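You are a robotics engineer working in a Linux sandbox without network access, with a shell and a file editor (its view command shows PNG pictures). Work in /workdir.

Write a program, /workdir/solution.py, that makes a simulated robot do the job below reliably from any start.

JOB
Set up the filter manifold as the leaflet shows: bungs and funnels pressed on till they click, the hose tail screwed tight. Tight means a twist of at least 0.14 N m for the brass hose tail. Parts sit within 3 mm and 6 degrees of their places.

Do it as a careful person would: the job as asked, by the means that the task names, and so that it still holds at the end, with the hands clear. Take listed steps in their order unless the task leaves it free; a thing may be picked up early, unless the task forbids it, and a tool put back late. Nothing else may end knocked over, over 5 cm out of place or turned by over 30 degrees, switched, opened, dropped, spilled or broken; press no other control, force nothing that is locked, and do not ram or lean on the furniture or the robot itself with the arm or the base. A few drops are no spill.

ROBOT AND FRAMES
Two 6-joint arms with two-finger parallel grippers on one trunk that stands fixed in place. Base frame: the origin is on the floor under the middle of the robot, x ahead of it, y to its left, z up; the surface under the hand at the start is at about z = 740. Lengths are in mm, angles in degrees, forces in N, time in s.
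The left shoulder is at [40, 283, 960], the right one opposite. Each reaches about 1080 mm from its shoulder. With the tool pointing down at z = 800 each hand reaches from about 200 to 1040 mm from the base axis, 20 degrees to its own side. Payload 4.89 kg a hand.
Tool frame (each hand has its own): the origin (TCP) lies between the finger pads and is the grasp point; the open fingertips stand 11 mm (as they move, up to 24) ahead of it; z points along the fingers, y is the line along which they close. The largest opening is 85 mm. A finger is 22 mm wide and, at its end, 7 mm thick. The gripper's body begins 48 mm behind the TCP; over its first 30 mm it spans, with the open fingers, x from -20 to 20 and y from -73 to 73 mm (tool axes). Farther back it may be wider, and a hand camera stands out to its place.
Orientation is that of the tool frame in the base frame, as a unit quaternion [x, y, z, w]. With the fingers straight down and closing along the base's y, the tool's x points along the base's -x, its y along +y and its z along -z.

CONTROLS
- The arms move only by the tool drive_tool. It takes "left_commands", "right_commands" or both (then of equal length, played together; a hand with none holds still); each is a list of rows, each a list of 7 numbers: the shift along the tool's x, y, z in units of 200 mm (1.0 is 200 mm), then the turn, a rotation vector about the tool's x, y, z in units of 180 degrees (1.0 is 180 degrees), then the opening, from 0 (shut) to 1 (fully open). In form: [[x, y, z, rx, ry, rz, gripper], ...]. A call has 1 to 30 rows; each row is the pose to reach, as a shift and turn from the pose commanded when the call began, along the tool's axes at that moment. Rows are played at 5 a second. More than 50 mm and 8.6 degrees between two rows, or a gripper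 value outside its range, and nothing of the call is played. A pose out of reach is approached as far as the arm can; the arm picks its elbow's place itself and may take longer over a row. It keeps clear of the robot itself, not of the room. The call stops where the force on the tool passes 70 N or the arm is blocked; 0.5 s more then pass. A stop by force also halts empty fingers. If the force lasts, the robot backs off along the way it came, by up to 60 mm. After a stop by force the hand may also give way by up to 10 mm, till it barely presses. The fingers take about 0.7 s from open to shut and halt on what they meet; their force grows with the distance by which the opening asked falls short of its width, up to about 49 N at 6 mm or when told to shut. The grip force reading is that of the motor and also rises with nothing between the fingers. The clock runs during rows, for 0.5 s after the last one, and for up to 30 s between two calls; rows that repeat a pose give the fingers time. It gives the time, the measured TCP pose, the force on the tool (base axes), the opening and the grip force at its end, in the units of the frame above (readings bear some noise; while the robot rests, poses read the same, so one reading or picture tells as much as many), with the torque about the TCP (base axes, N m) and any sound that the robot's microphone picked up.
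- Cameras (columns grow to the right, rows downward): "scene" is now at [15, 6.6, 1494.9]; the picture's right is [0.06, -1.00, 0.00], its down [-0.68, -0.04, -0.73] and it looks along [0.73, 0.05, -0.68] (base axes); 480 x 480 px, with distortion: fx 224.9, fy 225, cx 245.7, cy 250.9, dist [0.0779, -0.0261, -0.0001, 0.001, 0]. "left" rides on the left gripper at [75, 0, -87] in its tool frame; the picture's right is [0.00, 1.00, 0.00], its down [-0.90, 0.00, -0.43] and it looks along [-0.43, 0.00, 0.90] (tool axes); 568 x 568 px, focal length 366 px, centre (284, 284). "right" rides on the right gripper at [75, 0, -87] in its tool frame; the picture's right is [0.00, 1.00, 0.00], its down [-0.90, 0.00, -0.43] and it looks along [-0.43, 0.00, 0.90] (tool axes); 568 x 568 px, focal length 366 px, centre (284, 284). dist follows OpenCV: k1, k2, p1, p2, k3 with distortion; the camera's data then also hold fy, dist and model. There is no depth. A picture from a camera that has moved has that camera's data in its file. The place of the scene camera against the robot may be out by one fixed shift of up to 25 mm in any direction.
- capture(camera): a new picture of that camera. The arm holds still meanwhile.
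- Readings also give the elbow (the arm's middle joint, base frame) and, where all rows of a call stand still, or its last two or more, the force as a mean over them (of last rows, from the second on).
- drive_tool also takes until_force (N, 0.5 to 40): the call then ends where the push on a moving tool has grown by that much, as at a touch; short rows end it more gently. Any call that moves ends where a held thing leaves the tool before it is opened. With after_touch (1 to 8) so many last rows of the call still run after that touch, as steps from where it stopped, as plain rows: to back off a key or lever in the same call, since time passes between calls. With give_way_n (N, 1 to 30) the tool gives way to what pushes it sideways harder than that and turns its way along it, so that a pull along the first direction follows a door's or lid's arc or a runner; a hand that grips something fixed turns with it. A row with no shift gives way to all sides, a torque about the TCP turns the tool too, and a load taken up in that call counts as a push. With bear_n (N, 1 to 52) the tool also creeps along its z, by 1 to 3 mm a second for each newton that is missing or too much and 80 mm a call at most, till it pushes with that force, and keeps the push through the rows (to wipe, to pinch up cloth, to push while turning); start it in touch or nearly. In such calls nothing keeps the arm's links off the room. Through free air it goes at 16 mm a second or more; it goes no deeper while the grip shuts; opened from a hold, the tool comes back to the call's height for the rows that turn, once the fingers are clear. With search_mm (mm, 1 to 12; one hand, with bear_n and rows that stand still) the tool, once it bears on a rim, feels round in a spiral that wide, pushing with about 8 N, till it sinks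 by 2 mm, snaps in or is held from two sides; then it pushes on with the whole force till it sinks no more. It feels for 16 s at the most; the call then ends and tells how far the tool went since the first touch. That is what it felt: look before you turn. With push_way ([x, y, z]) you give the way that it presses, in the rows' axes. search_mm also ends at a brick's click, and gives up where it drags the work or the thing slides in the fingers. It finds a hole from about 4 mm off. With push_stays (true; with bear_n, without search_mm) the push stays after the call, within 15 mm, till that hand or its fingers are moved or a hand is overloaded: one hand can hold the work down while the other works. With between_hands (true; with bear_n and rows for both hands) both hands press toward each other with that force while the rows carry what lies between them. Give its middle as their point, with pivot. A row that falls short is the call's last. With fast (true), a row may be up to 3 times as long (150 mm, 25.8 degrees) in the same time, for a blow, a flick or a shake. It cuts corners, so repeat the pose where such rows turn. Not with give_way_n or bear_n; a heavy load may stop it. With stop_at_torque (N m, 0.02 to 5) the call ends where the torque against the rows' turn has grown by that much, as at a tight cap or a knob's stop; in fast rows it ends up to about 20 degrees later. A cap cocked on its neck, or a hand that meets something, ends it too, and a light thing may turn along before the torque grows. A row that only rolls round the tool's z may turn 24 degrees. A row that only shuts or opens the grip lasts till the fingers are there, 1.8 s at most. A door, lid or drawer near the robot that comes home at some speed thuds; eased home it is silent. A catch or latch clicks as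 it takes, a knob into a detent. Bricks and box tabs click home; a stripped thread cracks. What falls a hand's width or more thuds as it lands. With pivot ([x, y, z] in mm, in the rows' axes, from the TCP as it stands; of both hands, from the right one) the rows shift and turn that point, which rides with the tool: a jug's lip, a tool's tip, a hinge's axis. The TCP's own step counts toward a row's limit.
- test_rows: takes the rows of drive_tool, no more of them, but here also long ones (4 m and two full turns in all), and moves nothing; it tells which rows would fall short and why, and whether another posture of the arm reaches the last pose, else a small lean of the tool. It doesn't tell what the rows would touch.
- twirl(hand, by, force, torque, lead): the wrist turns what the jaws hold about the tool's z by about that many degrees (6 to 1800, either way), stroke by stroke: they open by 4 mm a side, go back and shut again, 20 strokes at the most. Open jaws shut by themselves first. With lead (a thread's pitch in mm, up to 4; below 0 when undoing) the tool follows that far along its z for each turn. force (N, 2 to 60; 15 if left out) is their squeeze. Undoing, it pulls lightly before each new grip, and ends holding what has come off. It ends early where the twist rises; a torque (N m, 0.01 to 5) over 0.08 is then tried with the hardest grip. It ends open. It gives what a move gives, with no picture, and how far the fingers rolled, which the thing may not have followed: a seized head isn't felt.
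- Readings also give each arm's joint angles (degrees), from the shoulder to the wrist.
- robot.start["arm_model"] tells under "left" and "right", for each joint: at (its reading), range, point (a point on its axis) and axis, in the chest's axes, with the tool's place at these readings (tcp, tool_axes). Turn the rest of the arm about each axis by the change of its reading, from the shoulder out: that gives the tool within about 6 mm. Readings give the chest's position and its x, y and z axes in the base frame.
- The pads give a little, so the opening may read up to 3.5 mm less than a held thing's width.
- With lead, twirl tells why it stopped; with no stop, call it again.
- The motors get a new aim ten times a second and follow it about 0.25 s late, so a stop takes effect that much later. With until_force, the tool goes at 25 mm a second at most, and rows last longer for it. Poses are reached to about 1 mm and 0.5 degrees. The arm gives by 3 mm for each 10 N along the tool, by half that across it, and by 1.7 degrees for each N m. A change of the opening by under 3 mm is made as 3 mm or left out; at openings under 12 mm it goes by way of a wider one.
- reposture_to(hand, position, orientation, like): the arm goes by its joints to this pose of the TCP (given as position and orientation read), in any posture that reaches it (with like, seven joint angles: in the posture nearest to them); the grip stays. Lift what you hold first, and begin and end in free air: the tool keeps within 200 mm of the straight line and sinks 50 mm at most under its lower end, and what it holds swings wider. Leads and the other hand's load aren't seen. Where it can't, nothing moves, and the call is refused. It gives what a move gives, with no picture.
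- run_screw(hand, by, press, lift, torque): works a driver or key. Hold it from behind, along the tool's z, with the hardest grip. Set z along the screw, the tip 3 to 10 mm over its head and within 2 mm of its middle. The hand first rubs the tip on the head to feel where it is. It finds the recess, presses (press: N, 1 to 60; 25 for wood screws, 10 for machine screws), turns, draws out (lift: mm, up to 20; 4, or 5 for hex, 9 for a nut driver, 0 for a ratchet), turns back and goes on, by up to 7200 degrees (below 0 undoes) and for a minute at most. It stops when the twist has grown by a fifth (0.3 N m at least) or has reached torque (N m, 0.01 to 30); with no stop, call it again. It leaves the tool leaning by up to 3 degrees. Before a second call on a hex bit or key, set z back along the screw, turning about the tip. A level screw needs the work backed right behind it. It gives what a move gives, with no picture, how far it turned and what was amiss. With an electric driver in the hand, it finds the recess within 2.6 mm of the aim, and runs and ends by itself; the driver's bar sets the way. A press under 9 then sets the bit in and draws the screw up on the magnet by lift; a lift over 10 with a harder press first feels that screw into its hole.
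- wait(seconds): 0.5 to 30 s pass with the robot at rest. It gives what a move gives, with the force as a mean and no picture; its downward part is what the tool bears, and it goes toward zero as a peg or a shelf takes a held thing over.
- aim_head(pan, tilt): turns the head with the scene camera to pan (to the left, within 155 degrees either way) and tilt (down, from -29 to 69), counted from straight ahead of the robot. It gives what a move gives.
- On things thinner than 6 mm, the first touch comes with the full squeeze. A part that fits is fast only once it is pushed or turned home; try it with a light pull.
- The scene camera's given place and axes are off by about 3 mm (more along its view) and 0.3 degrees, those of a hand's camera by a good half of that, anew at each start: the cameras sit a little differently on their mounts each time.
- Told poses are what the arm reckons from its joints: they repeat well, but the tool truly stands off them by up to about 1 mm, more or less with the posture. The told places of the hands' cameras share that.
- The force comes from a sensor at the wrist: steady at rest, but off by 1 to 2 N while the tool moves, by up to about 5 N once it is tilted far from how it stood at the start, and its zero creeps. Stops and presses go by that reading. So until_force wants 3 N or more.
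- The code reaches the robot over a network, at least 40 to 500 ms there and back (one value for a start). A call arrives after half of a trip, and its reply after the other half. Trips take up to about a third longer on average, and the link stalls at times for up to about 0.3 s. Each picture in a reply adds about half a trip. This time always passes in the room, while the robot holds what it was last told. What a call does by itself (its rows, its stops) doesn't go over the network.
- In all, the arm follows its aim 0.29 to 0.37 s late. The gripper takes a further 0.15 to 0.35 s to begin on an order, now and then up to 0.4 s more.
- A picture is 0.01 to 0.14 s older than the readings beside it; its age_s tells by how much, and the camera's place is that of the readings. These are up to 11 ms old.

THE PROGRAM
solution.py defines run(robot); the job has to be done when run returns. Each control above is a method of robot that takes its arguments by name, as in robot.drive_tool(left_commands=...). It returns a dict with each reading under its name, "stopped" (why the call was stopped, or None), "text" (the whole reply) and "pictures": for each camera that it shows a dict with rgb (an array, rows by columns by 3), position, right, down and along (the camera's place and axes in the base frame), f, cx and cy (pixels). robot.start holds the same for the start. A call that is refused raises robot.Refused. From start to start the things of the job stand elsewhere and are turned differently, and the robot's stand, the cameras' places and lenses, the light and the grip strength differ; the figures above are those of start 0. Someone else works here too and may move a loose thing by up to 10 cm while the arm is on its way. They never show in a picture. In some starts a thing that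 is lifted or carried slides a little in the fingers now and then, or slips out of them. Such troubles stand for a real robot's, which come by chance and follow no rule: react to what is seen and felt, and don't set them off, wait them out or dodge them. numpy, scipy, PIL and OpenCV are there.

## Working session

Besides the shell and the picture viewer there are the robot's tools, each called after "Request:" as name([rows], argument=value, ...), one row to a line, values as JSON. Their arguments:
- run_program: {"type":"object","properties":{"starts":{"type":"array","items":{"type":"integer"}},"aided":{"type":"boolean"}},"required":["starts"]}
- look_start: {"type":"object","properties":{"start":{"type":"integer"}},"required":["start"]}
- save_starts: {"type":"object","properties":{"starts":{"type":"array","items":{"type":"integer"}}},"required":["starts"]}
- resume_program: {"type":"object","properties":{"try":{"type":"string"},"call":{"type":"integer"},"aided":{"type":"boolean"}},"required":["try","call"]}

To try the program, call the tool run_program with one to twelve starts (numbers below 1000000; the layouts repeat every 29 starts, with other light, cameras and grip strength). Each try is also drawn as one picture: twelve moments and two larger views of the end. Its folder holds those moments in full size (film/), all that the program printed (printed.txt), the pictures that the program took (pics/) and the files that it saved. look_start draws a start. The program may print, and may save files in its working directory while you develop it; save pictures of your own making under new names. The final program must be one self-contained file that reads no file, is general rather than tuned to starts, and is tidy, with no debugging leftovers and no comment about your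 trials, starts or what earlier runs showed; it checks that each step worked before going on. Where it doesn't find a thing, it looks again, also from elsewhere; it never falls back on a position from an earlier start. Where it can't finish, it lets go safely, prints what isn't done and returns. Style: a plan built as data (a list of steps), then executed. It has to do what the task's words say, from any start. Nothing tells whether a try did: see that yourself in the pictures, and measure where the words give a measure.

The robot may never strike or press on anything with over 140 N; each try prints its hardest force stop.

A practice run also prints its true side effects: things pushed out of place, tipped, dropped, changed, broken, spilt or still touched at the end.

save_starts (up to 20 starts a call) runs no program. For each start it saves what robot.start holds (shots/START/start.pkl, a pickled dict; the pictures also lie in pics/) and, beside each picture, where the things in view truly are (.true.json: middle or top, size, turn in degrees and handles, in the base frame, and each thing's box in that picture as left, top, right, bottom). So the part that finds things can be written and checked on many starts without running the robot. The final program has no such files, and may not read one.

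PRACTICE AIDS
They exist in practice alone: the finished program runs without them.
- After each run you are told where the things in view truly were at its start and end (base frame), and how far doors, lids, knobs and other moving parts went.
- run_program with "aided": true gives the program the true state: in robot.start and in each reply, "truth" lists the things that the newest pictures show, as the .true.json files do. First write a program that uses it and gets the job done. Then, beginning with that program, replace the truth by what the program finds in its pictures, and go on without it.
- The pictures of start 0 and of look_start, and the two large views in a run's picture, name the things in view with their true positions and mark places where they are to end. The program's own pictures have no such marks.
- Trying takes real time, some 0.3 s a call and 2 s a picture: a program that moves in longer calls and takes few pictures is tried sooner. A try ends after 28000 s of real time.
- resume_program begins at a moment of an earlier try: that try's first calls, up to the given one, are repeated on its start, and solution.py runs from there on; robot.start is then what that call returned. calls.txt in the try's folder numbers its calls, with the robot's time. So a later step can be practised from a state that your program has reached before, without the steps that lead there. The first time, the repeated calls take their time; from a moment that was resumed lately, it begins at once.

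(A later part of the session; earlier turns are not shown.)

```bash
cd /workdir && ls && wc -l src/* && cat src/a_* src/b_* src/c_*
```

```text
build.sh
dev
pics
runs
shots
solution.py
src
start0
tmp
  165 src/a_geometry.py
  262 src/b_shapes.py
  192 src/c_vision.py
  241 src/d_finding.py
  125 src/e_bench.py
  236 src/f_planning.py
  157 src/g_arm.py
  390 src/h_job.py
 1768 total
"""Sets up the filter manifold: hose tail, bungs, bases, support discs, funnels and lids.

Lengths are in mm, angles in degrees, forces in N. A tool pose is the 6-vector
(x, y, z, yaw, lean to x, lean to y); the leans are zero with the fingers straight down.
"""
from contextlib import suppress
from dataclasses import dataclass, field
from functools import cached_property
from itertools import product

import cv2
import numpy as np
from scipy.sparse.csgraph import dijkstra
from scipy.spatial.transform import Rotation

TABLE = 740.0
UP = np.array([0.0, 0.0, 1.0])


class Trouble(Exception):
    """A step did not work out and may be tried again."""


class GivingUp(Exception):
    """A step cannot be done."""


# ---------------------------------------------------------------- geometry

def unit(v):
    return v / np.maximum(np.linalg.norm(v, axis=-1, keepdims=True), 1e-9)


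def wrap(angle):
    return (angle + 180.0) % 360.0 - 180.0


def heading(angle):
    angle = np.radians(angle)
    return np.stack([np.cos(angle), np.sin(angle), np.zeros_like(angle)], -1)


def bearing(v):
    return np.degrees(np.arctan2(v[..., 1], v[..., 0]))


def angle_between(a, b):
    return np.degrees(np.arccos(np.clip(np.sum(a * b, -1), -1, 1)))


def elevation_of(v):
    return 90.0 - angle_between(unit(v), UP)


def turn(rotation_vector):
    return Rotation.from_rotvec(rotation_vector, degrees=True).as_matrix()


def cross_axes(axis):
    """Two unit vectors square to an axis; the first one is level."""
    first = np.cross(UP, axis) if abs(axis[2]) < 0.999 else np.cross(axis, [1.0, 0.0, 0.0])
    first = unit(first)
    return first, np.cross(axis, first)


def tool_axes(pose):
    """Rotation matrices (columns: the tool's x, y, z) of one pose or many."""
    pose = np.asarray(pose, float)
    flat = pose.reshape(-1, 6)
    ahead = heading(flat[:, 3])
    upright = np.stack([-ahead, np.cross(UP, ahead), np.broadcast_to(-UP, ahead.shape)], -1)
    return (turn(flat[:, [5, 4, 3]] * [1, -1, 0]) @ upright).reshape(pose.shape[:-1] + (3, 3))


def pose_of(position, axes):
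    flat = axes.reshape(-1, 3, 3)
    lean = unit(flat[:, :, 2] * [1, 1, 0]) * angle_between(flat[:, :, 2], -UP)[:, None]
    upright = turn(np.cross(UP, lean)) @ flat
    angles = np.c_[bearing(-upright[:, :, 0]), lean[:, :2]].reshape(axes.shape[:-2] + (3,))
    return np.concatenate([np.broadcast_to(position, angles.shape), angles], -1)


def shifted(pose, by):
    by = np.asarray(by, float)
    return pose + np.concatenate([by, np.zeros_like(by)], -1)


def backed(pose, distance):
    """The pose drawn back along its own fingers."""
    return shifted(pose, -distance * tool_axes(pose)[..., 2])


def lean_of(pose):
    return np.hypot(pose[..., 4], pose[..., 5])


# ---------------------------------------------------------------- the arms

SIDE = {"left": 1.0, "right": -1.0}
UPPER_ARM, FOREARM, WRIST_OFFSET, WRIST_LINK, HAND_LENGTH = 425.0, 392.0, 133.5, 100.0, 242.0
CAMERA_PLACE = np.array([75.0, 0.0, -87.0])
OPEN = 85.0


def shoulder(hand):
    return np.array([60.0, 420.0 * SIDE[hand], 960.0])


def posture(hand, poses):
    """Inverse kinematics with the elbow up, for many poses at once."""
    axes = tool_axes(poses)
    x, z = axes[..., 0], axes[..., 2]
    wrist = poses[..., :3] - HAND_LENGTH * z
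    out = wrist - shoulder(hand)
    radius = np.maximum(np.hypot(out[..., 0], out[..., 1]), WRIST_OFFSET + 1)
    swing = bearing(out) + SIDE[hand] * np.degrees(np.arcsin(WRIST_OFFSET / radius))
    ahead = heading(swing)
    across = np.cross(UP, ahead)
    link = unit(np.cross(z, across))
    knuckle = wrist - WRIST_LINK * link
    run = np.sum((knuckle - shoulder(hand)) * ahead, -1)
    rise = knuckle[..., 2] - shoulder(hand)[2]
    span = np.hypot(run, rise)
    lift = np.arctan2(rise, run) + np.arccos(
        np.clip((span ** 2 + UPPER_ARM ** 2 - FOREARM ** 2) / (2 * span * UPPER_ARM), -1, 1))
    elbow = shoulder(hand) + UPPER_ARM * (ahead * np.cos(lift)[..., None] + UP * np.sin(lift)[..., None])
    roll = np.degrees(np.arctan2(np.sum(np.cross(x, -link) * z, -1), np.sum(-link * x, -1)))
    spare = np.minimum.reduce([UPPER_ARM + FOREARM - 3.0 - span, run - 230.0, 3.0 * (171.0 - np.abs(roll)),
                               200.0 * (0.85 - np.abs(np.sum(z * across, -1)))])
    return dict(spare=spare, swing=swing, roll=roll, wrist=wrist, knuckle=knuckle, elbow=elbow,
                outward=SIDE[hand] * across, axes=axes)


def fingertip(opening):
    """How far the fingertips stand ahead of the TCP."""
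    return np.interp(opening, [16, 29, 41, 52, 65, 75, 85], [24.2, 23.4, 22.1, 20.3, 17.4, 14.5, 11.0])


def hand_balls(opening):
    """The gripper as balls (x, y, z, radius) in the tool frame."""
    tip, half = fingertip(opening), opening / 2
    knee = np.array([np.interp(opening, [0, 85], [54, 66]), np.interp(opening, [0, 85], [-62, -86])])
    heel = np.array([half + 21.0, tip - 50.0])
    balls = [(81, 0, -98, 21), (58, 0, -112, 9), (-42, 0, -101, 26), (0, 0, -78, 30), (0, 0, -120, 40),
             (0, 0, -160, 40), (0, 0, -205, 40), (0, 0, -265, 46)]
    for s in (-1, 1):
        balls += [(x, s * (half + 3.7), tip - 3.5, 3.9) for x in (-7.5, 0, 7.5)]
        balls += [(x, s * (half + 7.0), tip - back, 7.0) for x in (-4.5, 4.5) for back in (13, 23, 33)]
        for share in (0.0, 0.5, 1.0):
            y, z = heel + share * (knee - heel)
            balls += [(x, s * y, z, 11.5) for x in (-8, 8)]
        balls.append((0, s * 30.0, -80, 20))
    return np.array(balls, float)


def hand_bars(opening):
    """The gripper as its camera sees it: bars (from (y, z), to (y, z), thickness, width) in the tool frame."""
    tip, half = fingertip(opening), opening / 2
    knee = (np.interp(opening, [0, 85], [56, 68]), np.interp(opening, [0, 85], [-62, -88]))
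    finger = [((half + 3.8, tip - 38), (half + 3.8, tip + 0.3), 8.4, 22.6),
              ((half + 10, tip - 40), (half + 10, tip - 6), 9, 15),
              ((half + 1, tip - 48), (half + 31, tip - 45), 17, 27),
              ((13, -81), (half + 9, tip - 43), 15, 39), (knee, (half + 25, tip - 46), 15, 24)]
    return [((-30, -70), (30, -70), 44, 26)] + [((s * a[0], a[1]), (s * b[0], b[1]), thickness, width)
                                                for s in (-1, 1) for a, b, thickness, width in finger]


# ---------------------------------------------------------------- shapes

@dataclass(frozen=True)
class Round:
    """A solid of revolution about its own z, which starts at its foot."""
    outline: tuple        # (height, radius) from the foot up
    bore: tuple = ()      # the same for a hole along its axis
    rings: tuple = ()     # further circles that show as lines
    nut: float = 0.0      # hexagonal up to this height, with corners on the x axis

    @property
    def length(self):
        return self.outline[-1][0]

    @property
    def bound(self):
        return np.hypot(self.length / 2, max(r for _, r in self.outline)), np.array([0, 0, self.length / 2])

    def holds(self, q):
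        off_axis = np.hypot(q[..., 0], q[..., 1])
        if self.nut:
            off_flat = np.radians(bearing(q) % 60.0 - 30.0)
            off_axis = np.where(q[..., 2] < self.nut, off_axis * np.cos(off_flat) / np.cos(np.pi / 6), off_axis)
        inside = (q[..., 2] > 0.05) & (q[..., 2] < self.length - 0.05) & (off_axis < radius_at(self.outline, q[..., 2]) - 0.1)
        return inside & (off_axis > radius_at(self.bore, q[..., 2]) + 0.1) if self.bore else inside

    def edges(self, eye, spacing):
        """Points and tangents of the circles and of the outline seen from the eye."""
        found = []
        for height, radius in self.outline + self.bore + self.rings:
            if self.nut and height <= self.nut and radius == self.outline[0][1]:
                corners = radius * heading(np.arange(0.0, 361.0, 60.0)) + height * UP
                found += [segment(a, b, spacing) for a, b in zip(corners, corners[1:])]
                found += [segment(a, a + self.nut * UP, spacing) for a in corners[1:] if height == 0]
            else:
                out = heading(np.linspace(0, 360, max(8, int(2 * np.pi * radius / spacing)), endpoint=False))
                found.append((radius * out + height * UP, np.cross(UP, out)))
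        for (h0, r0), (h1, r1) in zip(self.outline, self.outline[1:]):
            if h1 - h0 > 2 and h1 > self.nut:
                grazing = (r0 + (r1 - r0) / (h1 - h0) * (eye[2] - h0)) / max(np.hypot(eye[0], eye[1]), 1e-3)
                if abs(grazing) < 1:
                    for out in heading(bearing(eye) + np.degrees(np.arccos(grazing)) * np.array([-1, 1])):
                        found.append(segment(r0 * out + h0 * UP, r1 * out + h1 * UP, spacing))
        return found

    def hulls(self):
        """Convex pieces that make up the solid."""
        pieces = []
        for (h0, r0), (h1, r1) in zip(self.outline, self.outline[1:]):
            if h1 > h0:
                out = heading(np.arange(0.0, 360.0, 60.0 if h1 <= self.nut else 15.0))
                pieces.append(np.vstack([r0 * out + h0 * UP, r1 * out + h1 * UP]))
        return pieces

    def distance(self, q):
        off_axis, nearest = np.hypot(q[..., 0], q[..., 1]), np.inf
        for (h0, r0), (h1, r1) in zip(self.outline, self.outline[1:]):
            if h1 > h0:
                wide = off_axis - np.interp(q[..., 2], (h0, h1), (r0, r1))
                high = np.abs(q[..., 2] - (h0 + h1) / 2) - (h1 - h0) / 2
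                nearest = np.minimum(nearest, np.hypot(np.maximum(wide, 0), np.maximum(high, 0))
                                     + np.minimum(np.maximum(wide, high), 0))
        return nearest


@dataclass(frozen=True)
class Box:
    """A box that stands on the origin of its own frame."""
    size: tuple

    @property
    def bound(self):
        return np.linalg.norm(self.size) / 2, UP * self.size[2] / 2

    def holds(self, q):
        return np.all(np.abs(q - self.bound[1]) < np.array(self.size) / 2 - 0.1, -1)

    def edges(self, eye, spacing):
        corners = self.hulls()[0]
        return [segment(corners[i], corners[i | bit], spacing) for i in range(8) for bit in (1, 2, 4) if not i & bit]

    def hulls(self):
        return [(np.array(list(np.ndindex(2, 2, 2))) - [0.5, 0.5, 0.0]) * self.size]

    def distance(self, q):
        over = np.abs(q - self.bound[1]) - np.array(self.size) / 2
        return np.linalg.norm(np.maximum(over, 0), axis=-1) + np.minimum(over.max(-1), 0)


def radius_at(profile, height):
    heights, radii = np.array(profile, float).T
    return np.interp(height, heights + 1e-4 * np.arange(len(heights)), radii, -1.0, -1.0)


def segment(a, b, spacing):
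    count = max(1, int(np.linalg.norm(b - a) / spacing))
    share = (np.arange(count)[:, None] + 1.0) / (count + 1)
    return a + share * (b - a), np.tile(unit(b - a), (count, 1))


@dataclass(eq=False)
class Body:
    """A shape at a place. The columns of axes are the shape's own x, y and z."""
    shape: object
    origin: np.ndarray
    axes: np.ndarray = field(default_factory=lambda: np.eye(3))

    @property
    def axis(self):
        return self.axes[:, 2]

    @property
    def middle(self):
        return self.to_world(self.shape.bound[1])

    def to_world(self, q):
        return q @ self.axes.T + self.origin

    def to_own(self, p):
        return (p - self.origin) @ self.axes

    def moved(self, shift, rotation=np.eye(3), pivot=np.zeros(3)):
        return Body(self.shape, pivot + rotation @ (self.origin - pivot) + shift, rotation @ self.axes)

    def spun(self, angle):
        """The body turned about its own axis."""
        return Body(self.shape, self.origin, self.axes @ turn(angle * UP))

    def in_tool(self, pose):
        return self.moved(-pose[:3]).moved(0.0, tool_axes(pose).T)

    def from_tool(self, pose):
        return self.moved(pose[:3], tool_axes(pose))

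    def hides(self, points, eye):
        """Which of the points lie behind this body as seen from the eye."""
        reach = self.shape.bound[0]
        way = unit(eye - points)
        nearest = np.sum((self.middle - points) * way, -1)
        passing = np.linalg.norm(points + nearest[:, None] * way - self.middle, axis=-1)
        close = np.flatnonzero((passing < reach) & (nearest > -reach))
        steps = np.maximum(nearest[close, None] - reach, 0.6) + np.linspace(0, 2 * reach, 70)
        hidden = np.zeros(len(points), bool)
        hidden[close] = self.shape.holds(self.to_own(points[close, None] + steps[..., None] * way[close, None])).any(1)
        return hidden


def hand_bodies(opening):
    bodies = []
    for start, end, thickness, width in hand_bars(opening):
        start, end = np.append(0.0, start), np.append(0.0, end)
        x, z = np.array([1.0, 0.0, 0.0]), unit(end - start)
        box = Box((width, thickness, np.linalg.norm(end - start)))
        bodies.append(Body(box, start, np.stack([x, np.cross(z, x), z], 1)))
    return bodies


# ---------------------------------------------------------------- the parts

CUP = Round(((0, 12.0), (13, 18.5), (36, 18.5)), rings=((36, 14.4),))
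CUP_PLACES, CUP_RIM = (-105.0, 0.0, 105.0), 78.0
STUD, STUD_PLACE = Round(((0, 5.0), (10, 5.0))), 185.4
TUBE, END_BLOCK, FOOT = Round(((0, 15.0), (330, 15.0))), Box((24.4, 39, 42.4)), Box((26, 120, 6))
RACK, RACK_SEAT = Box((212, 132, 25)), 31.0
LEAFLET_FOOTPRINT, LEAFLET_FACE, LEAFLET_LEAN = Box((190, 422, 1)), Box((4, 430, 320)), 24.0

STEEP = tuple(range(-35, 36, 5))
ASLANT = tuple(sign * angle for angle in (40, 45, *range(50, 181, 10)) for sign in (-1, 1))


@dataclass(frozen=True)
class Hold:
    """A way to grip a part, with the pads closing across its axis."""
    height: float             # where on the axis, from the foot
    width: float
    bite: float               # how far the fingertips reach past that point
    angles: tuple             # between the fingers and the axis; 0 is from straight above
    floor: float = -np.inf    # the height on the part that the fingertips stay above
    shut: float = 0.0         # the opening asked for while it is held


@dataclass(frozen=True)
class Kind:
    name: str
    colour: str
    shape: Round
    rests: tuple              # elevations of its axis in which it can lie on the table
    rights: float             # let go at this elevation, it falls upright
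    places: tuple             # where along the manifold it is fitted
    seat: float               # height of its foot over the table when fitted
    entry: float              # how far it goes into or over its seat
    holds: tuple              # the first one is for fitting it, the others are for turning it over
    pressing: Hold = None     # how the fingertips press it till it clicks


TAIL = Kind(
    "hose tail", "amber",
    Round(((0, 13.2), (14, 13.2), (14, 4.8), (19, 4.8), (19, 5.9), (34, 5.7), (40, 4.6)), rings=((40, 2.8),), nut=14),
    rests=(90, 0, -12), rights=68, places=(STUD_PLACE,), seat=48, entry=8.4,
    holds=(Hold(7, 22.5, 4.5, (0,)), Hold(31, 11, 3.8, tuple(a for a in STEEP + ASLANT if abs(a) <= 120)),
           Hold(28, 11, 1, tuple(a for a in ASLANT if abs(a) <= 70))))
BUNG = Kind(
    "bung", "red",
    Round(((0, 12), (1.5, 13.9), (12, 13.9), (12, 18.1), (25, 18.1), (26, 17.2)), ((0, 5.3), (24.4, 5.3), (26, 6.9))),
    rests=(90, -90, 20, 0), rights=70, places=CUP_PLACES, seat=66, entry=12,
    holds=(Hold(19, 36, 6, STEEP[1:-1], floor=13, shut=32), Hold(19, 36, 6, ASLANT, shut=32)),
    pressing=Hold(26, 12, 0, STEEP, floor=26))
BASE = Kind(
    "filter base", "blue",
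    Round(((0, 4.8), (24, 4.8), (24, 11.5), (32, 26), (42, 26), (42, 21.5), (49, 21.5), (50, 20.6)),
          ((30, 6.3), (48.4, 6.3), (50, 7.9))),
    rests=(90, -90, 34, 0), rights=90, places=CUP_PLACES, seat=68, entry=24,
    holds=(Hold(37, 52, 11, STEEP), Hold(37, 52, 11, ASLANT)))
DISC = Kind(
    "support disc", "white",
    Round(((0, 6), (6, 6), (6, 20.9), (11, 20.9))),
    rests=(90, -90, 68), rights=12, places=CUP_PLACES, seat=112, entry=6,
    holds=(Hold(8.5, 42, 4, STEEP, floor=-1), Hold(8.5, 42, 2, ASLANT)))
FUNNEL = Kind(
    "funnel", "amber",
    Round(((0, 25.9), (68, 27.9)), ((0, 23), (1, 22), (68, 24.7)), rings=((35, 27), (56, 27.6))),
    rests=(90, -90, 1.7), rights=75, places=CUP_PLACES, seat=110, entry=13,
    holds=(Hold(50, 55, 14, STEEP), Hold(40, 54, 14, ASLANT), Hold(36, 54, 5, ASLANT)),
    pressing=Hold(68, 46, 0, STEEP, floor=68))
LID = Kind(
    "lid", "white",
    Round(((0, 22), (2, 24), (7.8, 24), (7.8, 28.5), (10, 28.5), (10, 8), (26, 8))),
    rests=(90, -52), rights=40, places=CUP_PLACES, seat=171, entry=7,
    holds=(Hold(18, 16, 6, STEEP, floor=11), Hold(9, 57, 2, ASLANT)))
KINDS = (TAIL, BUNG, BASE, DISC, FUNNEL, LID)
SEATS = [(kind, place) for kind in KINDS for place in kind.places]


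@dataclass(eq=False)
class Part:
    kind: Kind
    body: Body
    score: float = 1.0        # how well it matched the picture in which it was found
    detail: float = 0.0       # pixels to the millimetre in the closest look at it
    propped: bool = False     # it does not simply rest on the table


def resting(shape, place, elevation, azimuth, floor=TABLE):
    """The shape at rest on the floor, its middle over the place and its axis raised by the elevation."""
    axes = turn(azimuth * UP) @ turn([0, 90.0 - elevation, 0])
    body = Body(shape, np.zeros(3), axes)
    lowest = min(body.to_world(piece)[:, 2].min() for piece in shape.hulls())
    if shape.nut and abs(elevation) < 45:
        lowest *= np.cos(np.pi / 6)
    return body.moved(np.array([place[0] - body.middle[0], place[1] - body.middle[1], floor - lowest]))


def manifold_bodies(frame, fitted=()):
    """The pieces of the manifold and the parts on it; the middle cup is over the frame's origin, x toward the stud."""
    def piece(shape, u, z=0.0, axes=np.eye(3)):
        return Body(shape, frame.to_world(np.array([u, 0.0, z])), frame.axes @ axes)

    return ([piece(CUP, u, CUP_RIM - CUP.length) for u in CUP_PLACES] + [piece(TUBE, -148.0, 27.3, turn([0, 90, 0]))]
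            + [piece(shape, u, z) for u in (-152.0, STUD_PLACE) for shape, z in ((END_BLOCK, 4.0), (FOOT, 3.0))]
            + [piece(STUD, STUD_PLACE, 46.4)] + [piece(kind.shape, place, kind.seat) for kind, place in fitted])


# ---------------------------------------------------------------- pictures

FLAT_VIEW = 30.0


class Picture:
    """A hand camera's picture with its geometry; mount corrects the camera's told place."""

    def __init__(self, hand, data, pose, opening, mount):
        self.hand = hand
        self.told_origin = np.asarray(data["position"], float)
        self.told_axes = np.stack([data[name] for name in ("right", "down", "along")], 1)
        self.remount(mount)
        self.focal, self.centre = data["f"], np.array([data["cx"], data["cy"]]) - 0.5
        self.rgb = np.ascontiguousarray(data["rgb"])
        if "dist" in data:
            lens = np.array([[data["f"], 0, self.centre[0]], [0, data["fy"], self.centre[1]], [0, 0, 1]])
            plain = lens.copy()
            plain[1, 1] = data["f"]
            self.rgb = cv2.undistort(self.rgb, lens, np.asarray(data["dist"], float), None, plain)
        self.size = np.array(self.rgb.shape[1::-1])
        self.smooth = cv2.GaussianBlur(self.rgb.astype(np.float32), (0, 0), 0.7)
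        self.gripper = [body.from_tool(pose) for body in hand_bodies(opening)]
        self.clear = ~self.cover(self.gripper, 3)

    def remount(self, mount):
        self.origin = self.told_origin + self.told_axes @ mount[:3]
        self.axes = self.told_axes @ turn(mount[3:])

    def project(self, points):
        q = (points - self.origin) @ self.axes
        return self.centre + self.focal * q[..., :2] / np.maximum(q[..., 2:], 8.0)

    def at_height(self, pixel, height):
        ray = self.axes @ np.append((np.asarray(pixel) - self.centre) / self.focal, 1.0)
        return self.origin + ray * (height - self.origin[2]) / min(ray[2], -0.05)

    def scale(self, point):
        """Pixels to the millimetre at a point."""
        return self.focal / max((point - self.origin) @ self.axes[:, 2], 8.0)

    def steepness(self, point):
        """The angle at which the camera looks down on a point."""
        return elevation_of(self.origin - point)

    def frames(self, pixels, border=2):
        return np.all((pixels > border) & (pixels < self.size - 1 - border), -1)

    def shows(self, points):
        """Which points lie in the picture and clear of the fingers."""
        pixels = self.project(points)
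        column, row = np.moveaxis(np.clip(pixels.round(), 0, self.size - 1).astype(int), -1, 0)
        return self.frames(pixels) & self.clear[row, column]

    def cover(self, bodies, grow=0, corner=(0, 0), zoom=1.0, size=None):
        """The mask of the pixels that the bodies cover, in the picture or in a zoomed window of it."""
        mask = np.zeros(self.size[::-1] if size is None else (size, size), np.uint8)
        for body in bodies:
            for piece in body.shape.hulls():
                points = np.clip((self.project(body.to_world(piece)) - corner) * zoom, -2e4, 2e4)
                cv2.fillConvexPoly(mask, cv2.convexHull((points * 16).astype(np.int32)), 1, shift=4)
        return grown(mask, grow) if grow else mask > 0

    @cached_property
    def colours(self):
        """A mask for each colour of part, with the glare that washes it out filled in."""
        plain = self.smooth[self.clear & (np.ptp(self.smooth, axis=2) < 0.3 * self.smooth.max(2))]
        cast = plain.mean(0) / plain.mean() if len(plain) else np.ones(3)
        balanced = np.where(self.smooth.min(2, keepdims=True) > 235, self.smooth, self.smooth / cast)
        hue, saturation, value = cv2.split(cv2.cvtColor(balanced.astype(np.float32) / 255, cv2.COLOR_RGB2HSV))
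        near = self.scale(self.at_height(self.centre * [1, 0.6], TABLE + 25))
        masks = {"white": (saturation < 0.25) & (value > 0.45) & self.clear}
        for colour, middle, spread in (("red", 2, 17), ("amber", 43, 23), ("blue", 218, 24)):
            tinted = (np.abs(wrap(hue - middle)) < spread) & self.clear
            strong = tinted & (saturation > 0.42) & (value > 0.12)
            mask = strong | tinted & (saturation > 0.13) & (value > 0.75) & grown(strong, 14 * near + 1)
            masks[colour] = mask | ~grown(~grown(mask, 6 * near + 1), 6 * near + 1) & (value > 0.85) & self.clear
        return masks


def sample(image, pixels):
    return cv2.remap(image, pixels.astype(np.float32), None, cv2.INTER_LINEAR, borderMode=cv2.BORDER_REPLICATE)


def grown(mask, by):
    return cv2.distanceTransform((mask == 0).astype(np.uint8), cv2.DIST_L2, 5) <= by + 0.3


# ---------------------------------------------------------------- fitting shapes to edges

@dataclass
class Fit:
    change: np.ndarray        # shift and rotation vector about the pivot
    pivot: np.ndarray
    support: float            # share of the visible outline that lies on edges
    count: int                # visible outline points
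    weight: np.ndarray        # what the picture tells about the change (inverse covariance)

    def applied(self, body):
        return body.moved(self.change[:3], turn(self.change[3:]), self.pivot)


def freedoms(shifts=(), turns=()):
    """Columns: the ways a fit may move a body, each as long as its expected error."""
    return np.array([np.append(v, np.zeros(3)) for v in shifts] + [np.append(np.zeros(3), v) for v in turns]).T


def on_table(spread, swing=0.0):
    return freedoms(spread * np.eye(3)[:2], [swing * UP] if swing else [])


def visible_edges(picture, bodies, others):
    """Points on the bodies' edges that the picture shows, with their pixels and normals there."""
    points, tangents = [], []
    for body in bodies:
        spacing = max(4.0 / picture.scale(body.middle), 1.3)
        for q, way in body.shape.edges(body.to_own(picture.origin), spacing):
            points.append(body.to_world(q))
            tangents.append(way @ body.axes.T)
    points, tangents = np.vstack(points), np.vstack(tangents)
    keep = np.flatnonzero(picture.frames(picture.project(points), 4))
    for body in [*bodies, *others, *picture.gripper]:
        keep = keep[~body.hides(points[keep], picture.origin)]
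    points, pixels = points[keep], picture.project(points[keep])
    along = unit(picture.project(points + 0.1 * tangents[keep]) - pixels)
    return points, pixels, along[:, ::-1] * [1, -1]


def edge_peaks(picture, pixels, normals, reach):
    """Offsets along the normals at which the picture has edges, and how sure each is (0 to 1)."""
    offsets = np.arange(-reach - 2.0, reach + 2.1, 0.5)
    spots = pixels[:, None] + offsets[:, None] * normals[:, None]
    left, middle, right = (sample(picture.smooth, spots + side * normals[:, None, ::-1] * [1, -1]) for side in (-1, 0, 1))
    level, slant, offsets = (left + 2 * middle + right) / 8, (right - left)[:, 2:-2] / 2, offsets[2:-2]
    strength = np.linalg.norm(level[:, 4:] - level[:, :-4], axis=-1) - 0.7 * np.linalg.norm(slant, axis=-1)
    strength = np.maximum(strength, 0).astype(np.float32)
    strongest = cv2.dilate(strength, np.ones((1, 13), np.uint8))[:, 1:-1]
    before, here, after = strength[:, :-2], strength[:, 1:-1], strength[:, 2:]
    peak = (here > before) & (here >= after) & (here > 0.35 * strongest)
    places = offsets[1:-1] + 0.25 * (after - before) / np.maximum(2 * here - before - after, 1e-3) * peak
    sure = peak * here ** 2 / (here ** 2 + 5.0 ** 2)
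    best = np.argsort(-sure, 1)[:, :7]
    return np.take_along_axis(places, best, 1), np.take_along_axis(sure, best, 1)


def fit(picture, bodies, free, others=(), search=4.0, pivot=None):
    """Moves the bodies together, within their freedoms, until their edges lie on the picture's."""
    pivot = bodies[0].middle if pivot is None else pivot
    result = Fit(np.zeros(6), pivot, 0.0, 0, np.zeros((6, 6)))
    amounts = np.zeros(free.shape[1])
    wide = float(np.clip(search * picture.scale(pivot), 3.0, 24.0))
    for reach, widths in ((wide, (2.0, 1.5, 1.5)), (5.0, (2.0, 1.5, 1.2, 1.0)), (3.0, (1.0, 0.8, 0.7, 0.7))):
        points, pixels, normals = visible_edges(picture, [result.applied(b) for b in bodies], others)
        if len(points) < 12:
            return Fit(np.zeros(6), pivot, 0.0, len(points), np.zeros((6, 6)))
        places, sure = edge_peaks(picture, pixels, normals, round(reach))
        push = np.stack([np.sum((picture.project(points + 0.1 * way) - pixels) * normals, 1) / 0.1
                         for way in np.eye(3)], 1)
        effect = np.c_[push, np.radians(np.cross(points - pivot - result.change[:3], push))]
        rates = effect @ free
        step = coarse_step(rates, places, sure, reach) if reach == wide else np.zeros(len(amounts))
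        for width in widths:
            misses = places - (rates @ step)[:, None]
            belief = sure * np.exp(-0.5 * (misses / width) ** 2)
            total = belief.sum(1)
            trust = total / (total + 0.15) / (3 * width) ** 2
            wanted = (belief * places).sum(1) / np.maximum(total, 1e-9)
            step = np.linalg.solve(rates.T * trust @ rates + np.eye(len(step)), rates.T * trust @ wanted - amounts)
        amounts = amounts + step
        result = Fit(free @ amounts, pivot, float(belief.max(1).mean()), len(points), effect.T * trust @ effect)
    return result


def coarse_step(rates, places, sure, reach):
    """The best step of a grid over the two ways of moving that show most."""
    ways = np.linalg.svd(rates, full_matrices=False)[2][:2]
    ticks = np.arange(-reach, reach + 0.1, 1.5)
    grid = np.stack(np.meshgrid(ticks, ticks), -1).reshape(-1, 2)
    steps = grid[np.linalg.norm(grid, axis=1) < reach + 0.1] / np.maximum(np.abs(rates @ ways.T).max(0), 1e-6) @ ways
    offsets = np.arange(-2 * reach, 2 * reach + 0.6, 0.5)
    worth = (sure[..., None] * np.exp(-0.5 * ((places[..., None] - offsets) / 1.3) ** 2)).max(1)
    cells = np.clip(np.rint(2 * (rates @ steps.T + 2 * reach)).astype(int), 0, len(offsets) - 1)
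    return steps[np.argmax(np.take_along_axis(worth, cells, 1).mean(0) - 0.01 * np.sum(steps ** 2, 1))]


def best_fit(picture, guesses, free, others=(), search=4.0):
    """The guess that fits best, where it fits, and its support; the first guess is given the benefit of the doubt."""
    fits = [fit(picture, [guess], free(guess), others, search) for guess in guesses]
    best = np.argmax([found.support + 0.04 * (found is fits[0]) for found in fits])
    return fits[best].applied(guesses[best]), fits[best].support
```

```bash
cd /workdir && cat src/d_* src/e_*
```

```text
# ---------------------------------------------------------------- finding things

def rest_freedoms(picture, body, spread):
    """How a part at rest can be out of its believed place; a flat view tells little about its distance."""
    away = heading(bearing(body.middle - picture.origin))
    trust = min(picture.steepness(body.middle) / 45, 1.0) ** 4
    turns = [8 * UP] * int(abs(body.axis[2]) < 0.99) + [8 * body.axis] * bool(body.shape.nut)
    return freedoms([spread * trust * away, spread * np.cross(UP, away), (1.2 - 0.8 * trust) * UP], turns)


def loose_freedoms(body):
    """How a part that stands on something, maybe askew, can be out of its believed place."""
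    turns = [*cross_axes(body.axis)] + [2 * body.axis] * bool(body.shape.nut)
    return freedoms(np.diag([2.0, 2.0, 2.5]), 4 * np.array(turns))


def spins(bodies):
    """The bodies; one with a nut comes at three turns about its axis."""
    return [body.spun(angle) for body in bodies for angle in ((0, -20, 20) if body.shape.nut else (0,))]


def rest_guesses(kind, place, floor):
    """The ways in which a part of this kind may rest at a place, the upright one first."""
    for elevation in kind.rests if floor == TABLE else kind.rests[:1]:
        if abs(elevation) < 90:
            azimuths = np.arange(0.0, 360.0, 15.0)
        else:
            azimuths = np.arange(0.0, 60.0, 15.0) if kind.shape.nut else [0.0]
        for azimuth in azimuths:
            yield resting(kind.shape, place, elevation, azimuth, floor)


def match_outline(picture, patch, seen, kind, floor):
    """The rest of this kind whose silhouette best covers a patch of colour, and the overlap (0 to 1)."""
    rows, columns = np.nonzero(patch)
    middle = np.array([columns.mean(), rows.mean()])
    place = picture.at_height(middle, floor + kind.shape.length / 2)
    radius = kind.shape.bound[0] * picture.scale(place)
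    if not 0.25 * radius ** 2 < len(rows) < 12 * radius ** 2 or not in_work_area(place):
        return None, 0.0
    zoom, size = min(1.0, 20 / radius), 64
    half = int(max(np.ptp(columns), np.ptp(rows)) * zoom / 2) + size // 2
    warp = np.c_[np.eye(2) * zoom, half - middle * zoom]
    patch, seen = (cv2.warpAffine(m.astype(np.float32), warp, (2 * half, 2 * half)) for m in (patch, seen))
    best = None, 0.0
    for body in rest_guesses(kind, place, floor):
        corner = picture.project(body.middle) - size / 2 / zoom
        inside = picture.cover([body], 0, corner, zoom, size)
        rim = grown(inside, 4) & ~inside
        covered, showing, spilt = (cv2.matchTemplate(a, b.astype(np.float32), cv2.TM_CCORR)
                                   for a, b in ((patch, inside), (seen, inside), (patch, rim)))
        overlap = covered / (np.maximum(showing, 0.85 * inside.sum()) + 1.5 * spilt + 1)
        overlap -= 0.03 * (body.axis[2] < 0.99 and kind not in (FUNNEL, TAIL))
        row, column = np.unravel_index(np.argmax(overlap), overlap.shape)
        if overlap[row, column] > best[1]:
            pixel = middle + (np.array([column, row]) + size / 2 - half) / zoom
            best = body.moved(picture.at_height(pixel, body.middle[2]) - body.middle), float(overlap[row, column])
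        if best[1] > 0.86 and body.axis[2] > 0.99 and kind in (BUNG, BASE, LID, DISC):
            break
    return best


def refine(picture, kind, body, others, spread):
    """Fits a resting part to the picture, trying the rests that look much the same too; gives it with its support."""
    azimuth = bearing(body.axis)
    rests = [resting(kind.shape, body.middle, elevation, azimuth + half) for elevation in kind.rests
             for half in ((0, 180) if abs(elevation) < 90 else (0,))]
    guesses = [body] + [rest for rest in rests if not 15 < angle_between(rest.axis, body.axis) < 175
                        and angle_between(rest.axis, body.axis) > 5 and abs(rest.middle[2] - body.middle[2]) < 5]
    body, support = best_fit(picture, spins(guesses), lambda guess: rest_freedoms(picture, guess, spread), others, spread)
    nearest = min(guesses, key=lambda guess: abs(guess.axis[2] - body.axis[2]))
    return body.moved((nearest.middle[2] - body.middle[2]) * UP), support


def outlines(mask):
    return cv2.findContours(mask.astype(np.uint8), cv2.RETR_LIST, cv2.CHAIN_APPROX_SIMPLE)[0]


def white_outlines(picture, seen):
    """Oval patches of a disc's or lid's size that are lighter than their surroundings at some level."""
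    light, ovals = picture.smooth.min(2) * seen, []
    for level in np.arange(80, 254, 7):
        for outline in outlines(cv2.morphologyEx((light > level).astype(np.uint8), cv2.MORPH_CLOSE, np.ones((3, 3)))):
            area = -cv2.contourArea(outline, True)
            if area > 250 and len(outline) > 8:
                centre, diameters, _ = cv2.fitEllipse(outline)
                longest = max(diameters) / picture.scale(picture.at_height(centre, TABLE + 25))
                fill = area / cv2.contourArea(cv2.convexHull(outline))
                if 34 < longest < 75 and min(diameters) > 0.45 * max(diameters) and fill > 0.87:
                    ovals.append((fill, np.array(centre), min(diameters), outline))
    kept = []
    for _, centre, diameter, outline in sorted(ovals, key=lambda oval: -oval[0]):
        if all(np.linalg.norm(centre - other) > diameter / 2 for other, _ in kept):
            kept.append((centre, outline))
    return [outline for _, outline in kept]


def spot(picture, known, rack):
    """The loose parts in a picture; known bodies are in the way and are not reported."""
    sightings = []
    seen = picture.clear & ~picture.cover(known, 2)
    for colour in ("amber", "red", "blue", "white"):
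        for outline in white_outlines(picture, seen) if colour == "white" else outlines(picture.colours[colour] & seen):
            patch = cv2.drawContours(np.zeros(seen.shape, np.uint8), [outline], 0, 1, -1) > 0
            place = picture.at_height(outline.mean((0, 1)), TABLE + RACK_SEAT)
            racked = rack is not None and rack.shape.distance(rack.to_own(place)) < 12
            while cv2.contourArea(outline, True) < 0 and (patch & seen).sum() > 120:
                candidates = []
                for kind in (kind for kind in KINDS if kind.colour == colour):
                    floor = TABLE + RACK_SEAT * (racked and kind is DISC)
                    body, overlap = match_outline(picture, patch & seen, seen, kind, floor)
                    if overlap > 0.55:
                        body, support = refine(picture, kind, body, known, 4.0)
                        candidates.append(Part(kind, body, (overlap + support) / 2, picture.scale(body.middle)))
                best = max(candidates, key=lambda sighting: sighting.score, default=None)
                if best is None or best.score < 0.55:
                    break
                sightings.append(best)
                seen &= ~picture.cover([best.body], 3)
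    return sightings


WORK_AREA = np.array([[400.0, -560.0], [1260.0, 780.0]])


def in_work_area(place):
    return np.all((place[:2] > WORK_AREA[0]) & (place[:2] < WORK_AREA[1]))


def plan_grid(height, step):
    """Places on a level plane over the work area; rows run along x and columns along y."""
    x, y = (np.arange(low, high, step) for low, high in WORK_AREA.T)
    return np.stack(np.broadcast_arrays(x[:, None], y, height), -1)


def plan_view(picture, places):
    return sample(picture.smooth, picture.project(places)).mean(2), picture.shows(places)


def rim_map(pictures, height, radii, step):
    """How much each place of a level plane looks like the middle of circles with these radii."""
    places = plan_grid(TABLE + height, step)
    offset = np.moveaxis(np.mgrid[-22:23, -22:23] * step, 0, -1)
    ring = sum(np.exp(-0.5 * (np.linalg.norm(offset, axis=-1) - radius) ** 2) for radius in radii)
    kernel = ring / ring.sum() * np.exp(2j * np.radians(bearing(offset)))
    rims = np.zeros(places.shape[:2], np.float32)
    for picture in pictures:
        grey, shown = plan_view(picture, places)
        slope = cv2.Sobel(grey, -1, 0, 1) + 1j * cv2.Sobel(grey, -1, 1, 0)
        lines = shown * slope ** 2 / (np.abs(slope) ** 2 + 40.0 ** 2)
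        rims = np.maximum(rims, sum(cv2.filter2D(part(lines), -1, part(kernel)) for part in (np.real, np.imag)))
    return cv2.GaussianBlur(cv2.dilate(rims.astype(np.float32), np.ones((5, 5), np.uint8)), (0, 0), 1.0)


def top_circles(fitted, place):
    """The height and the radii of the topmost wide circles at a place of the manifold."""
    shape, foot = CUP, CUP_RIM - CUP.length
    for kind in (kind for kind in KINDS if (kind, place) in fitted):
        shape, foot = kind.shape, kind.seat
    height = max(h for h, radius in shape.outline if radius > 15)
    return foot + height, {radius for h, radius in shape.outline + shape.bore + shape.rings if h == height and radius > 10}


def find_manifold(pictures, fitted):
    """The manifold's frame, from three rims in a row; None if it is not in the pictures."""
    step, rows = 1.5, []
    places = plan_grid(TABLE, step)
    rims = [rim_map(pictures, *top_circles(fitted, place), step) for place in CUP_PLACES]
    for yaw in np.arange(0.0, 360.0, 1.5):
        three = np.stack([np.roll(rim, np.rint(-heading(yaw)[:2] * place / step).astype(int), (0, 1))
                          for rim, place in zip(rims, CUP_PLACES)])
        three = three.sum(0) + three.min(0)
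        rows.append((three.max(), yaw, places[np.unravel_index(np.argmax(three), three.shape)]))
    best, tried = (0.33, None), []
    for _, yaw, place in sorted(rows, key=lambda row: -row[0]):
        if len(tried) < 3 and all(np.linalg.norm(place - other) > 15 for other in tried):
            tried.append(place)
            for angle in (end + off for end in (0.0, 180.0) for off in (-1.5, 0.0, 1.5)):
                frame = Body(None, place, turn((yaw + angle) * UP))
                bodies = manifold_bodies(frame, fitted)
                middles = np.array([body.middle for body in bodies])
                picture = max(pictures, key=lambda p: p.shows(middles).sum() - np.linalg.norm(p.origin - place) / 1e3)
                found = fit(picture, bodies, freedoms(np.diag([5.0, 5.0, 2.0]), [UP]), search=7.0, pivot=place)
                found.change[2] = 0.0
                best = max(best, (found.support, found.applied(frame)), key=lambda pair: pair[0])
    return best[1]


def calibrate(pictures, frame):
    """The camera's shift and turn on its mount, and the manifold's frame, from views of the manifold."""
    mount = np.zeros(6)
    slack = np.diag(np.array([0.4, 0.4, 0.4, 0.06, 0.06, 0.06]) ** 2)
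    expected = np.array([2.0, 2.0, 2.0, 0.2, 0.2, 0.2, 10.0, 10.0, 3.0])
    for _ in range(2):
        pivot = frame.origin + 50 * UP
        normal, right = np.diag(expected ** -2), -np.append(mount, np.zeros(3)) / expected ** 2
        for picture in pictures:
            picture.remount(mount)
            found = fit(picture, manifold_bodies(frame), freedoms(4 * np.eye(3), 2 * np.eye(3)), search=7, pivot=pivot)
            if found.support > 0.35:
                effect = np.zeros((6, 9))
                effect[:3, :3] = effect[3:, 3:6] = -picture.axes
                effect[:3, 3:6] = -np.radians(np.cross(picture.axes.T, pivot - picture.origin)).T
                effect[[0, 1, 5], [6, 7, 8]] = 1.0
                weight = np.linalg.solve(np.eye(6) + found.weight @ slack, found.weight)
                normal, right = normal + effect.T @ weight @ effect, right + effect.T @ weight @ found.change
        step = np.linalg.solve(normal, right)
        mount, frame = mount + step[:6], frame.moved(np.append(step[6:8], 0.0), turn(step[8] * UP), pivot)
    return mount, frame


def light_map(pictures, height, step=4.0):
    """Places on a level plane, and how far (0 to 1) all pictures agree that they are lighter than the table."""
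    places = plan_grid(height, step)
    light = np.full(places.shape[:2], np.nan, np.float32)
    for picture in pictures:
        grey, shown = plan_view(picture, places)
        if shown.sum() > 1000:
            table = np.percentile(grey[shown], 25) + 1.0
            light = np.fmin(light, np.where(shown, np.clip((grey / table - 1.3) / 0.5, 0, 1), np.nan))
    return places, np.nan_to_num(light, nan=0.5).astype(np.float32)


def find_light_patch(pictures, shape, height, yaws, open_back=False):
    """The box whose footprint best matches a light patch on the dark table, or None."""
    places, light = light_map(pictures, TABLE + height)
    offsets = np.stack(np.meshgrid(*[np.arange(-70, 71) * 4.0] * 2, [0.0], indexing="ij"), -1)[:, :, 0]
    best = 0.4, None
    for yaw in yaws:
        own = offsets @ turn(yaw * UP)
        outside = (np.abs(own[..., :2]) - np.array(shape.size[:2]) / 2).max(-1)
        near = (np.abs(outside) < 24) & ((own[..., 0] < 0) | (not open_back))
        inner, outer = near & (outside < 0), near & (outside >= 0)
        kernel = (inner / inner.sum() - outer / outer.sum()).astype(np.float32)
        match = cv2.filter2D(light - 0.5, -1, kernel, borderType=cv2.BORDER_CONSTANT)
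        if match.max() > best[0]:
            place = places[np.unravel_index(np.argmax(match), match.shape)]
            best = match.max(), Body(shape, place - height * UP, turn(yaw * UP))
    return best[1]


# ---------------------------------------------------------------- what is on the table

def showing(picture, kind, body, others):
    """The share of a part that the picture would show, and how much of that has the part's colour."""
    points = body.to_world(np.vstack(body.shape.hulls())[::3] * [0.8, 0.8, 0.9] + 0.05 * body.shape.length * UP)
    shown = picture.shows(points)
    for other in others:
        if shown.any():
            shown &= ~other.hides(points, picture.origin)
    columns, rows = picture.project(points[shown]).round().astype(int).T
    return shown.mean(), picture.colours[kind.colour][rows, columns].sum() / max(shown.sum(), 1)


def sits(body, seat):
    """Whether a part that is seen as this body is on its seat."""
    return np.linalg.norm(body.middle - seat.middle) < 3.0 and angle_between(body.axis, seat.axis) < 6.5


class Bench:
    """What the robot believes to be on the table."""

    def __init__(self):
        self.frame = self.rack = self.leaflet = None
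        self.loose = []
        self.fitted = []
        self.ground = None

    def seat(self, kind, place):
        return Body(kind.shape, self.frame.to_world(np.array([place, 0.0, kind.seat])), self.frame.axes)

    def assembly(self):
        return manifold_bodies(self.frame, self.fitted) if self.frame else []

    def obstacles(self, but=None):
        fixtures = [body for body in (self.rack, self.leaflet) if body]
        return self.assembly() + fixtures + [part.body for part in self.loose if part is not but]

    def parts(self, kind):
        """The loose parts of a kind that are still needed: propped ones first, then in order along the manifold."""
        needed = sum((kind, place) not in self.fitted for place in kind.places)
        likely = sorted((part for part in self.loose if part.kind is kind), key=lambda part: -part.score)
        return sorted(likely[:needed], key=lambda part: (not part.propped, self.frame.to_own(part.body.middle)[0]))

    def missing(self, kind):
        return len(self.parts(kind)) + sum(done is kind for done, _ in self.fitted) < len(kind.places)

    def find_fixtures(self, pictures):
        self.rack = find_light_patch(pictures, RACK, RACK.size[2], np.arange(-90, 90, 3.0)) or self.rack
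        patch = find_light_patch(pictures, LEAFLET_FOOTPRINT, 0.0, np.arange(-30, 31, 2.5), open_back=True)
        if patch:
            foot = patch.to_world(np.array([-LEAFLET_FOOTPRINT.size[0] / 2, 0.0, 0.0]))
            self.leaflet = Body(LEAFLET_FACE, foot, patch.axes @ turn([0, LEAFLET_LEAN, 0]))

    def confirm(self, picture, part, held=()):
        """Fits a loose part to the picture; tells whether it is there."""
        others = [*self.obstacles(part), *held]
        if part.propped:
            body, support = best_fit(picture, [part.body], loose_freedoms, others)
        else:
            body, support = refine(picture, part.kind, part.body, others, 5.0)
        there = support > 0.3 and showing(picture, part.kind, body, others)[1] > 0.7
        if there:
            part.body, part.detail = body, picture.scale(body.middle)
        return there

    def absorb(self, picture, held=()):
        """Brings the list of loose parts in line with a picture, as far as it shows them well."""
        for part in list(self.loose):
            middle = part.body.middle
            if (picture.scale(middle) > 0.8 * min(part.detail, 1.5) and picture.steepness(middle) > FLAT_VIEW
                    and showing(picture, part.kind, part.body, [*self.obstacles(part), *held])[0] > 0.7
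                    and not self.confirm(picture, part, held)):
                self.loose.remove(part)
        solid = [*self.assembly(), *held]
        for new in spot(picture, solid + [part.body for part in self.loose], self.rack):
            if (new.score > 0.6 and picture.steepness(new.body.middle) > FLAT_VIEW
                    and showing(picture, new.kind, new.body, solid)[0] > 0.8):
                rivals = [part for part in self.loose if np.linalg.norm(part.body.middle - new.body.middle) < 30]
                if all(new.score > rival.score for rival in rivals):
                    self.loose = [part for part in self.loose if part not in rivals] + [new]

    def track_manifold(self, picture, held=()):
        """Fits the manifold, with what is on it, to the picture; tells whether it is there."""
        others = [*held, *(part.body for part in self.loose)]
        free = freedoms(np.diag([3.0, 3.0, 0.5]), [0.7 * UP])
        found = fit(picture, self.assembly(), free, others, 6.0, self.frame.origin + CUP_RIM * UP)
        found.change[2] = 0.0
        if found.support > 0.3:
            self.frame = found.applied(self.frame)
        return found.support > 0.3

    def find_seat(self, picture, kind, place, held):
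        """Where a part has to go, judged by the pieces that will carry it."""
        seat, assembly = self.seat(kind, place), self.assembly()
        under = [body for body in assembly if np.linalg.norm(body.middle - seat.origin) < 34]
        found = fit(picture, under, on_table(1.0), [*held, *(body for body in assembly if body not in under)], 2.5)
        return found.applied(seat)

    def examine(self, picture, kind, place):
        """The part as it sits on its seat or sticks askew over it; None if the picture shows none there."""
        seat = self.seat(kind, place)
        others = [body for body in self.assembly() if np.linalg.norm(body.middle - seat.middle) > 1]
        tilts = [np.zeros(3)] + [tilt * heading(way) for tilt in (12, 26) for way in np.arange(0.0, 360.0, 60.0)]
        guesses = [seat] + [seat.moved(min(0.6 * kind.entry, 7) * UP, turn(tilt), seat.origin) for tilt in tilts]
        body, support = best_fit(picture, spins(guesses), loose_freedoms, others)
        return body if support > 0.4 and showing(picture, kind, body, others)[1] > 0.7 else None

    def mark_ground(self):
        """Notes the part of the table that is known to be bare between the things on it."""
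        places = [part.body.middle[:2] for kind in KINDS for part in self.parts(kind)] + [self.frame.origin[:2]]
        self.ground = cv2.convexHull(np.array(places, np.float32))

    def free_places(self, body, goal, obstacles):
        """Places with room to set the body down on its way to the goal, the handiest first."""
        places = plan_grid(TABLE + 25, 25.0).reshape(-1, 3)
        places = places[[cv2.pointPolygonTest(self.ground, place[:2].tolist(), True) > 10 for place in places]]
        room = np.min([other.shape.distance(other.to_own(places)) for other in obstacles], 0)
        detour = sum(np.linalg.norm(places - end.middle, axis=1) for end in (body, goal))
        chosen = []
        for i in np.argsort(detour + 0.5 * places[:, 0] - 6 * np.minimum(room, 90)):
            if room[i] > body.shape.bound[0] + 18 and all(np.linalg.norm(places[i] - p) > 70 for p in chosen):
                chosen.append(places[i])
        return chosen
```

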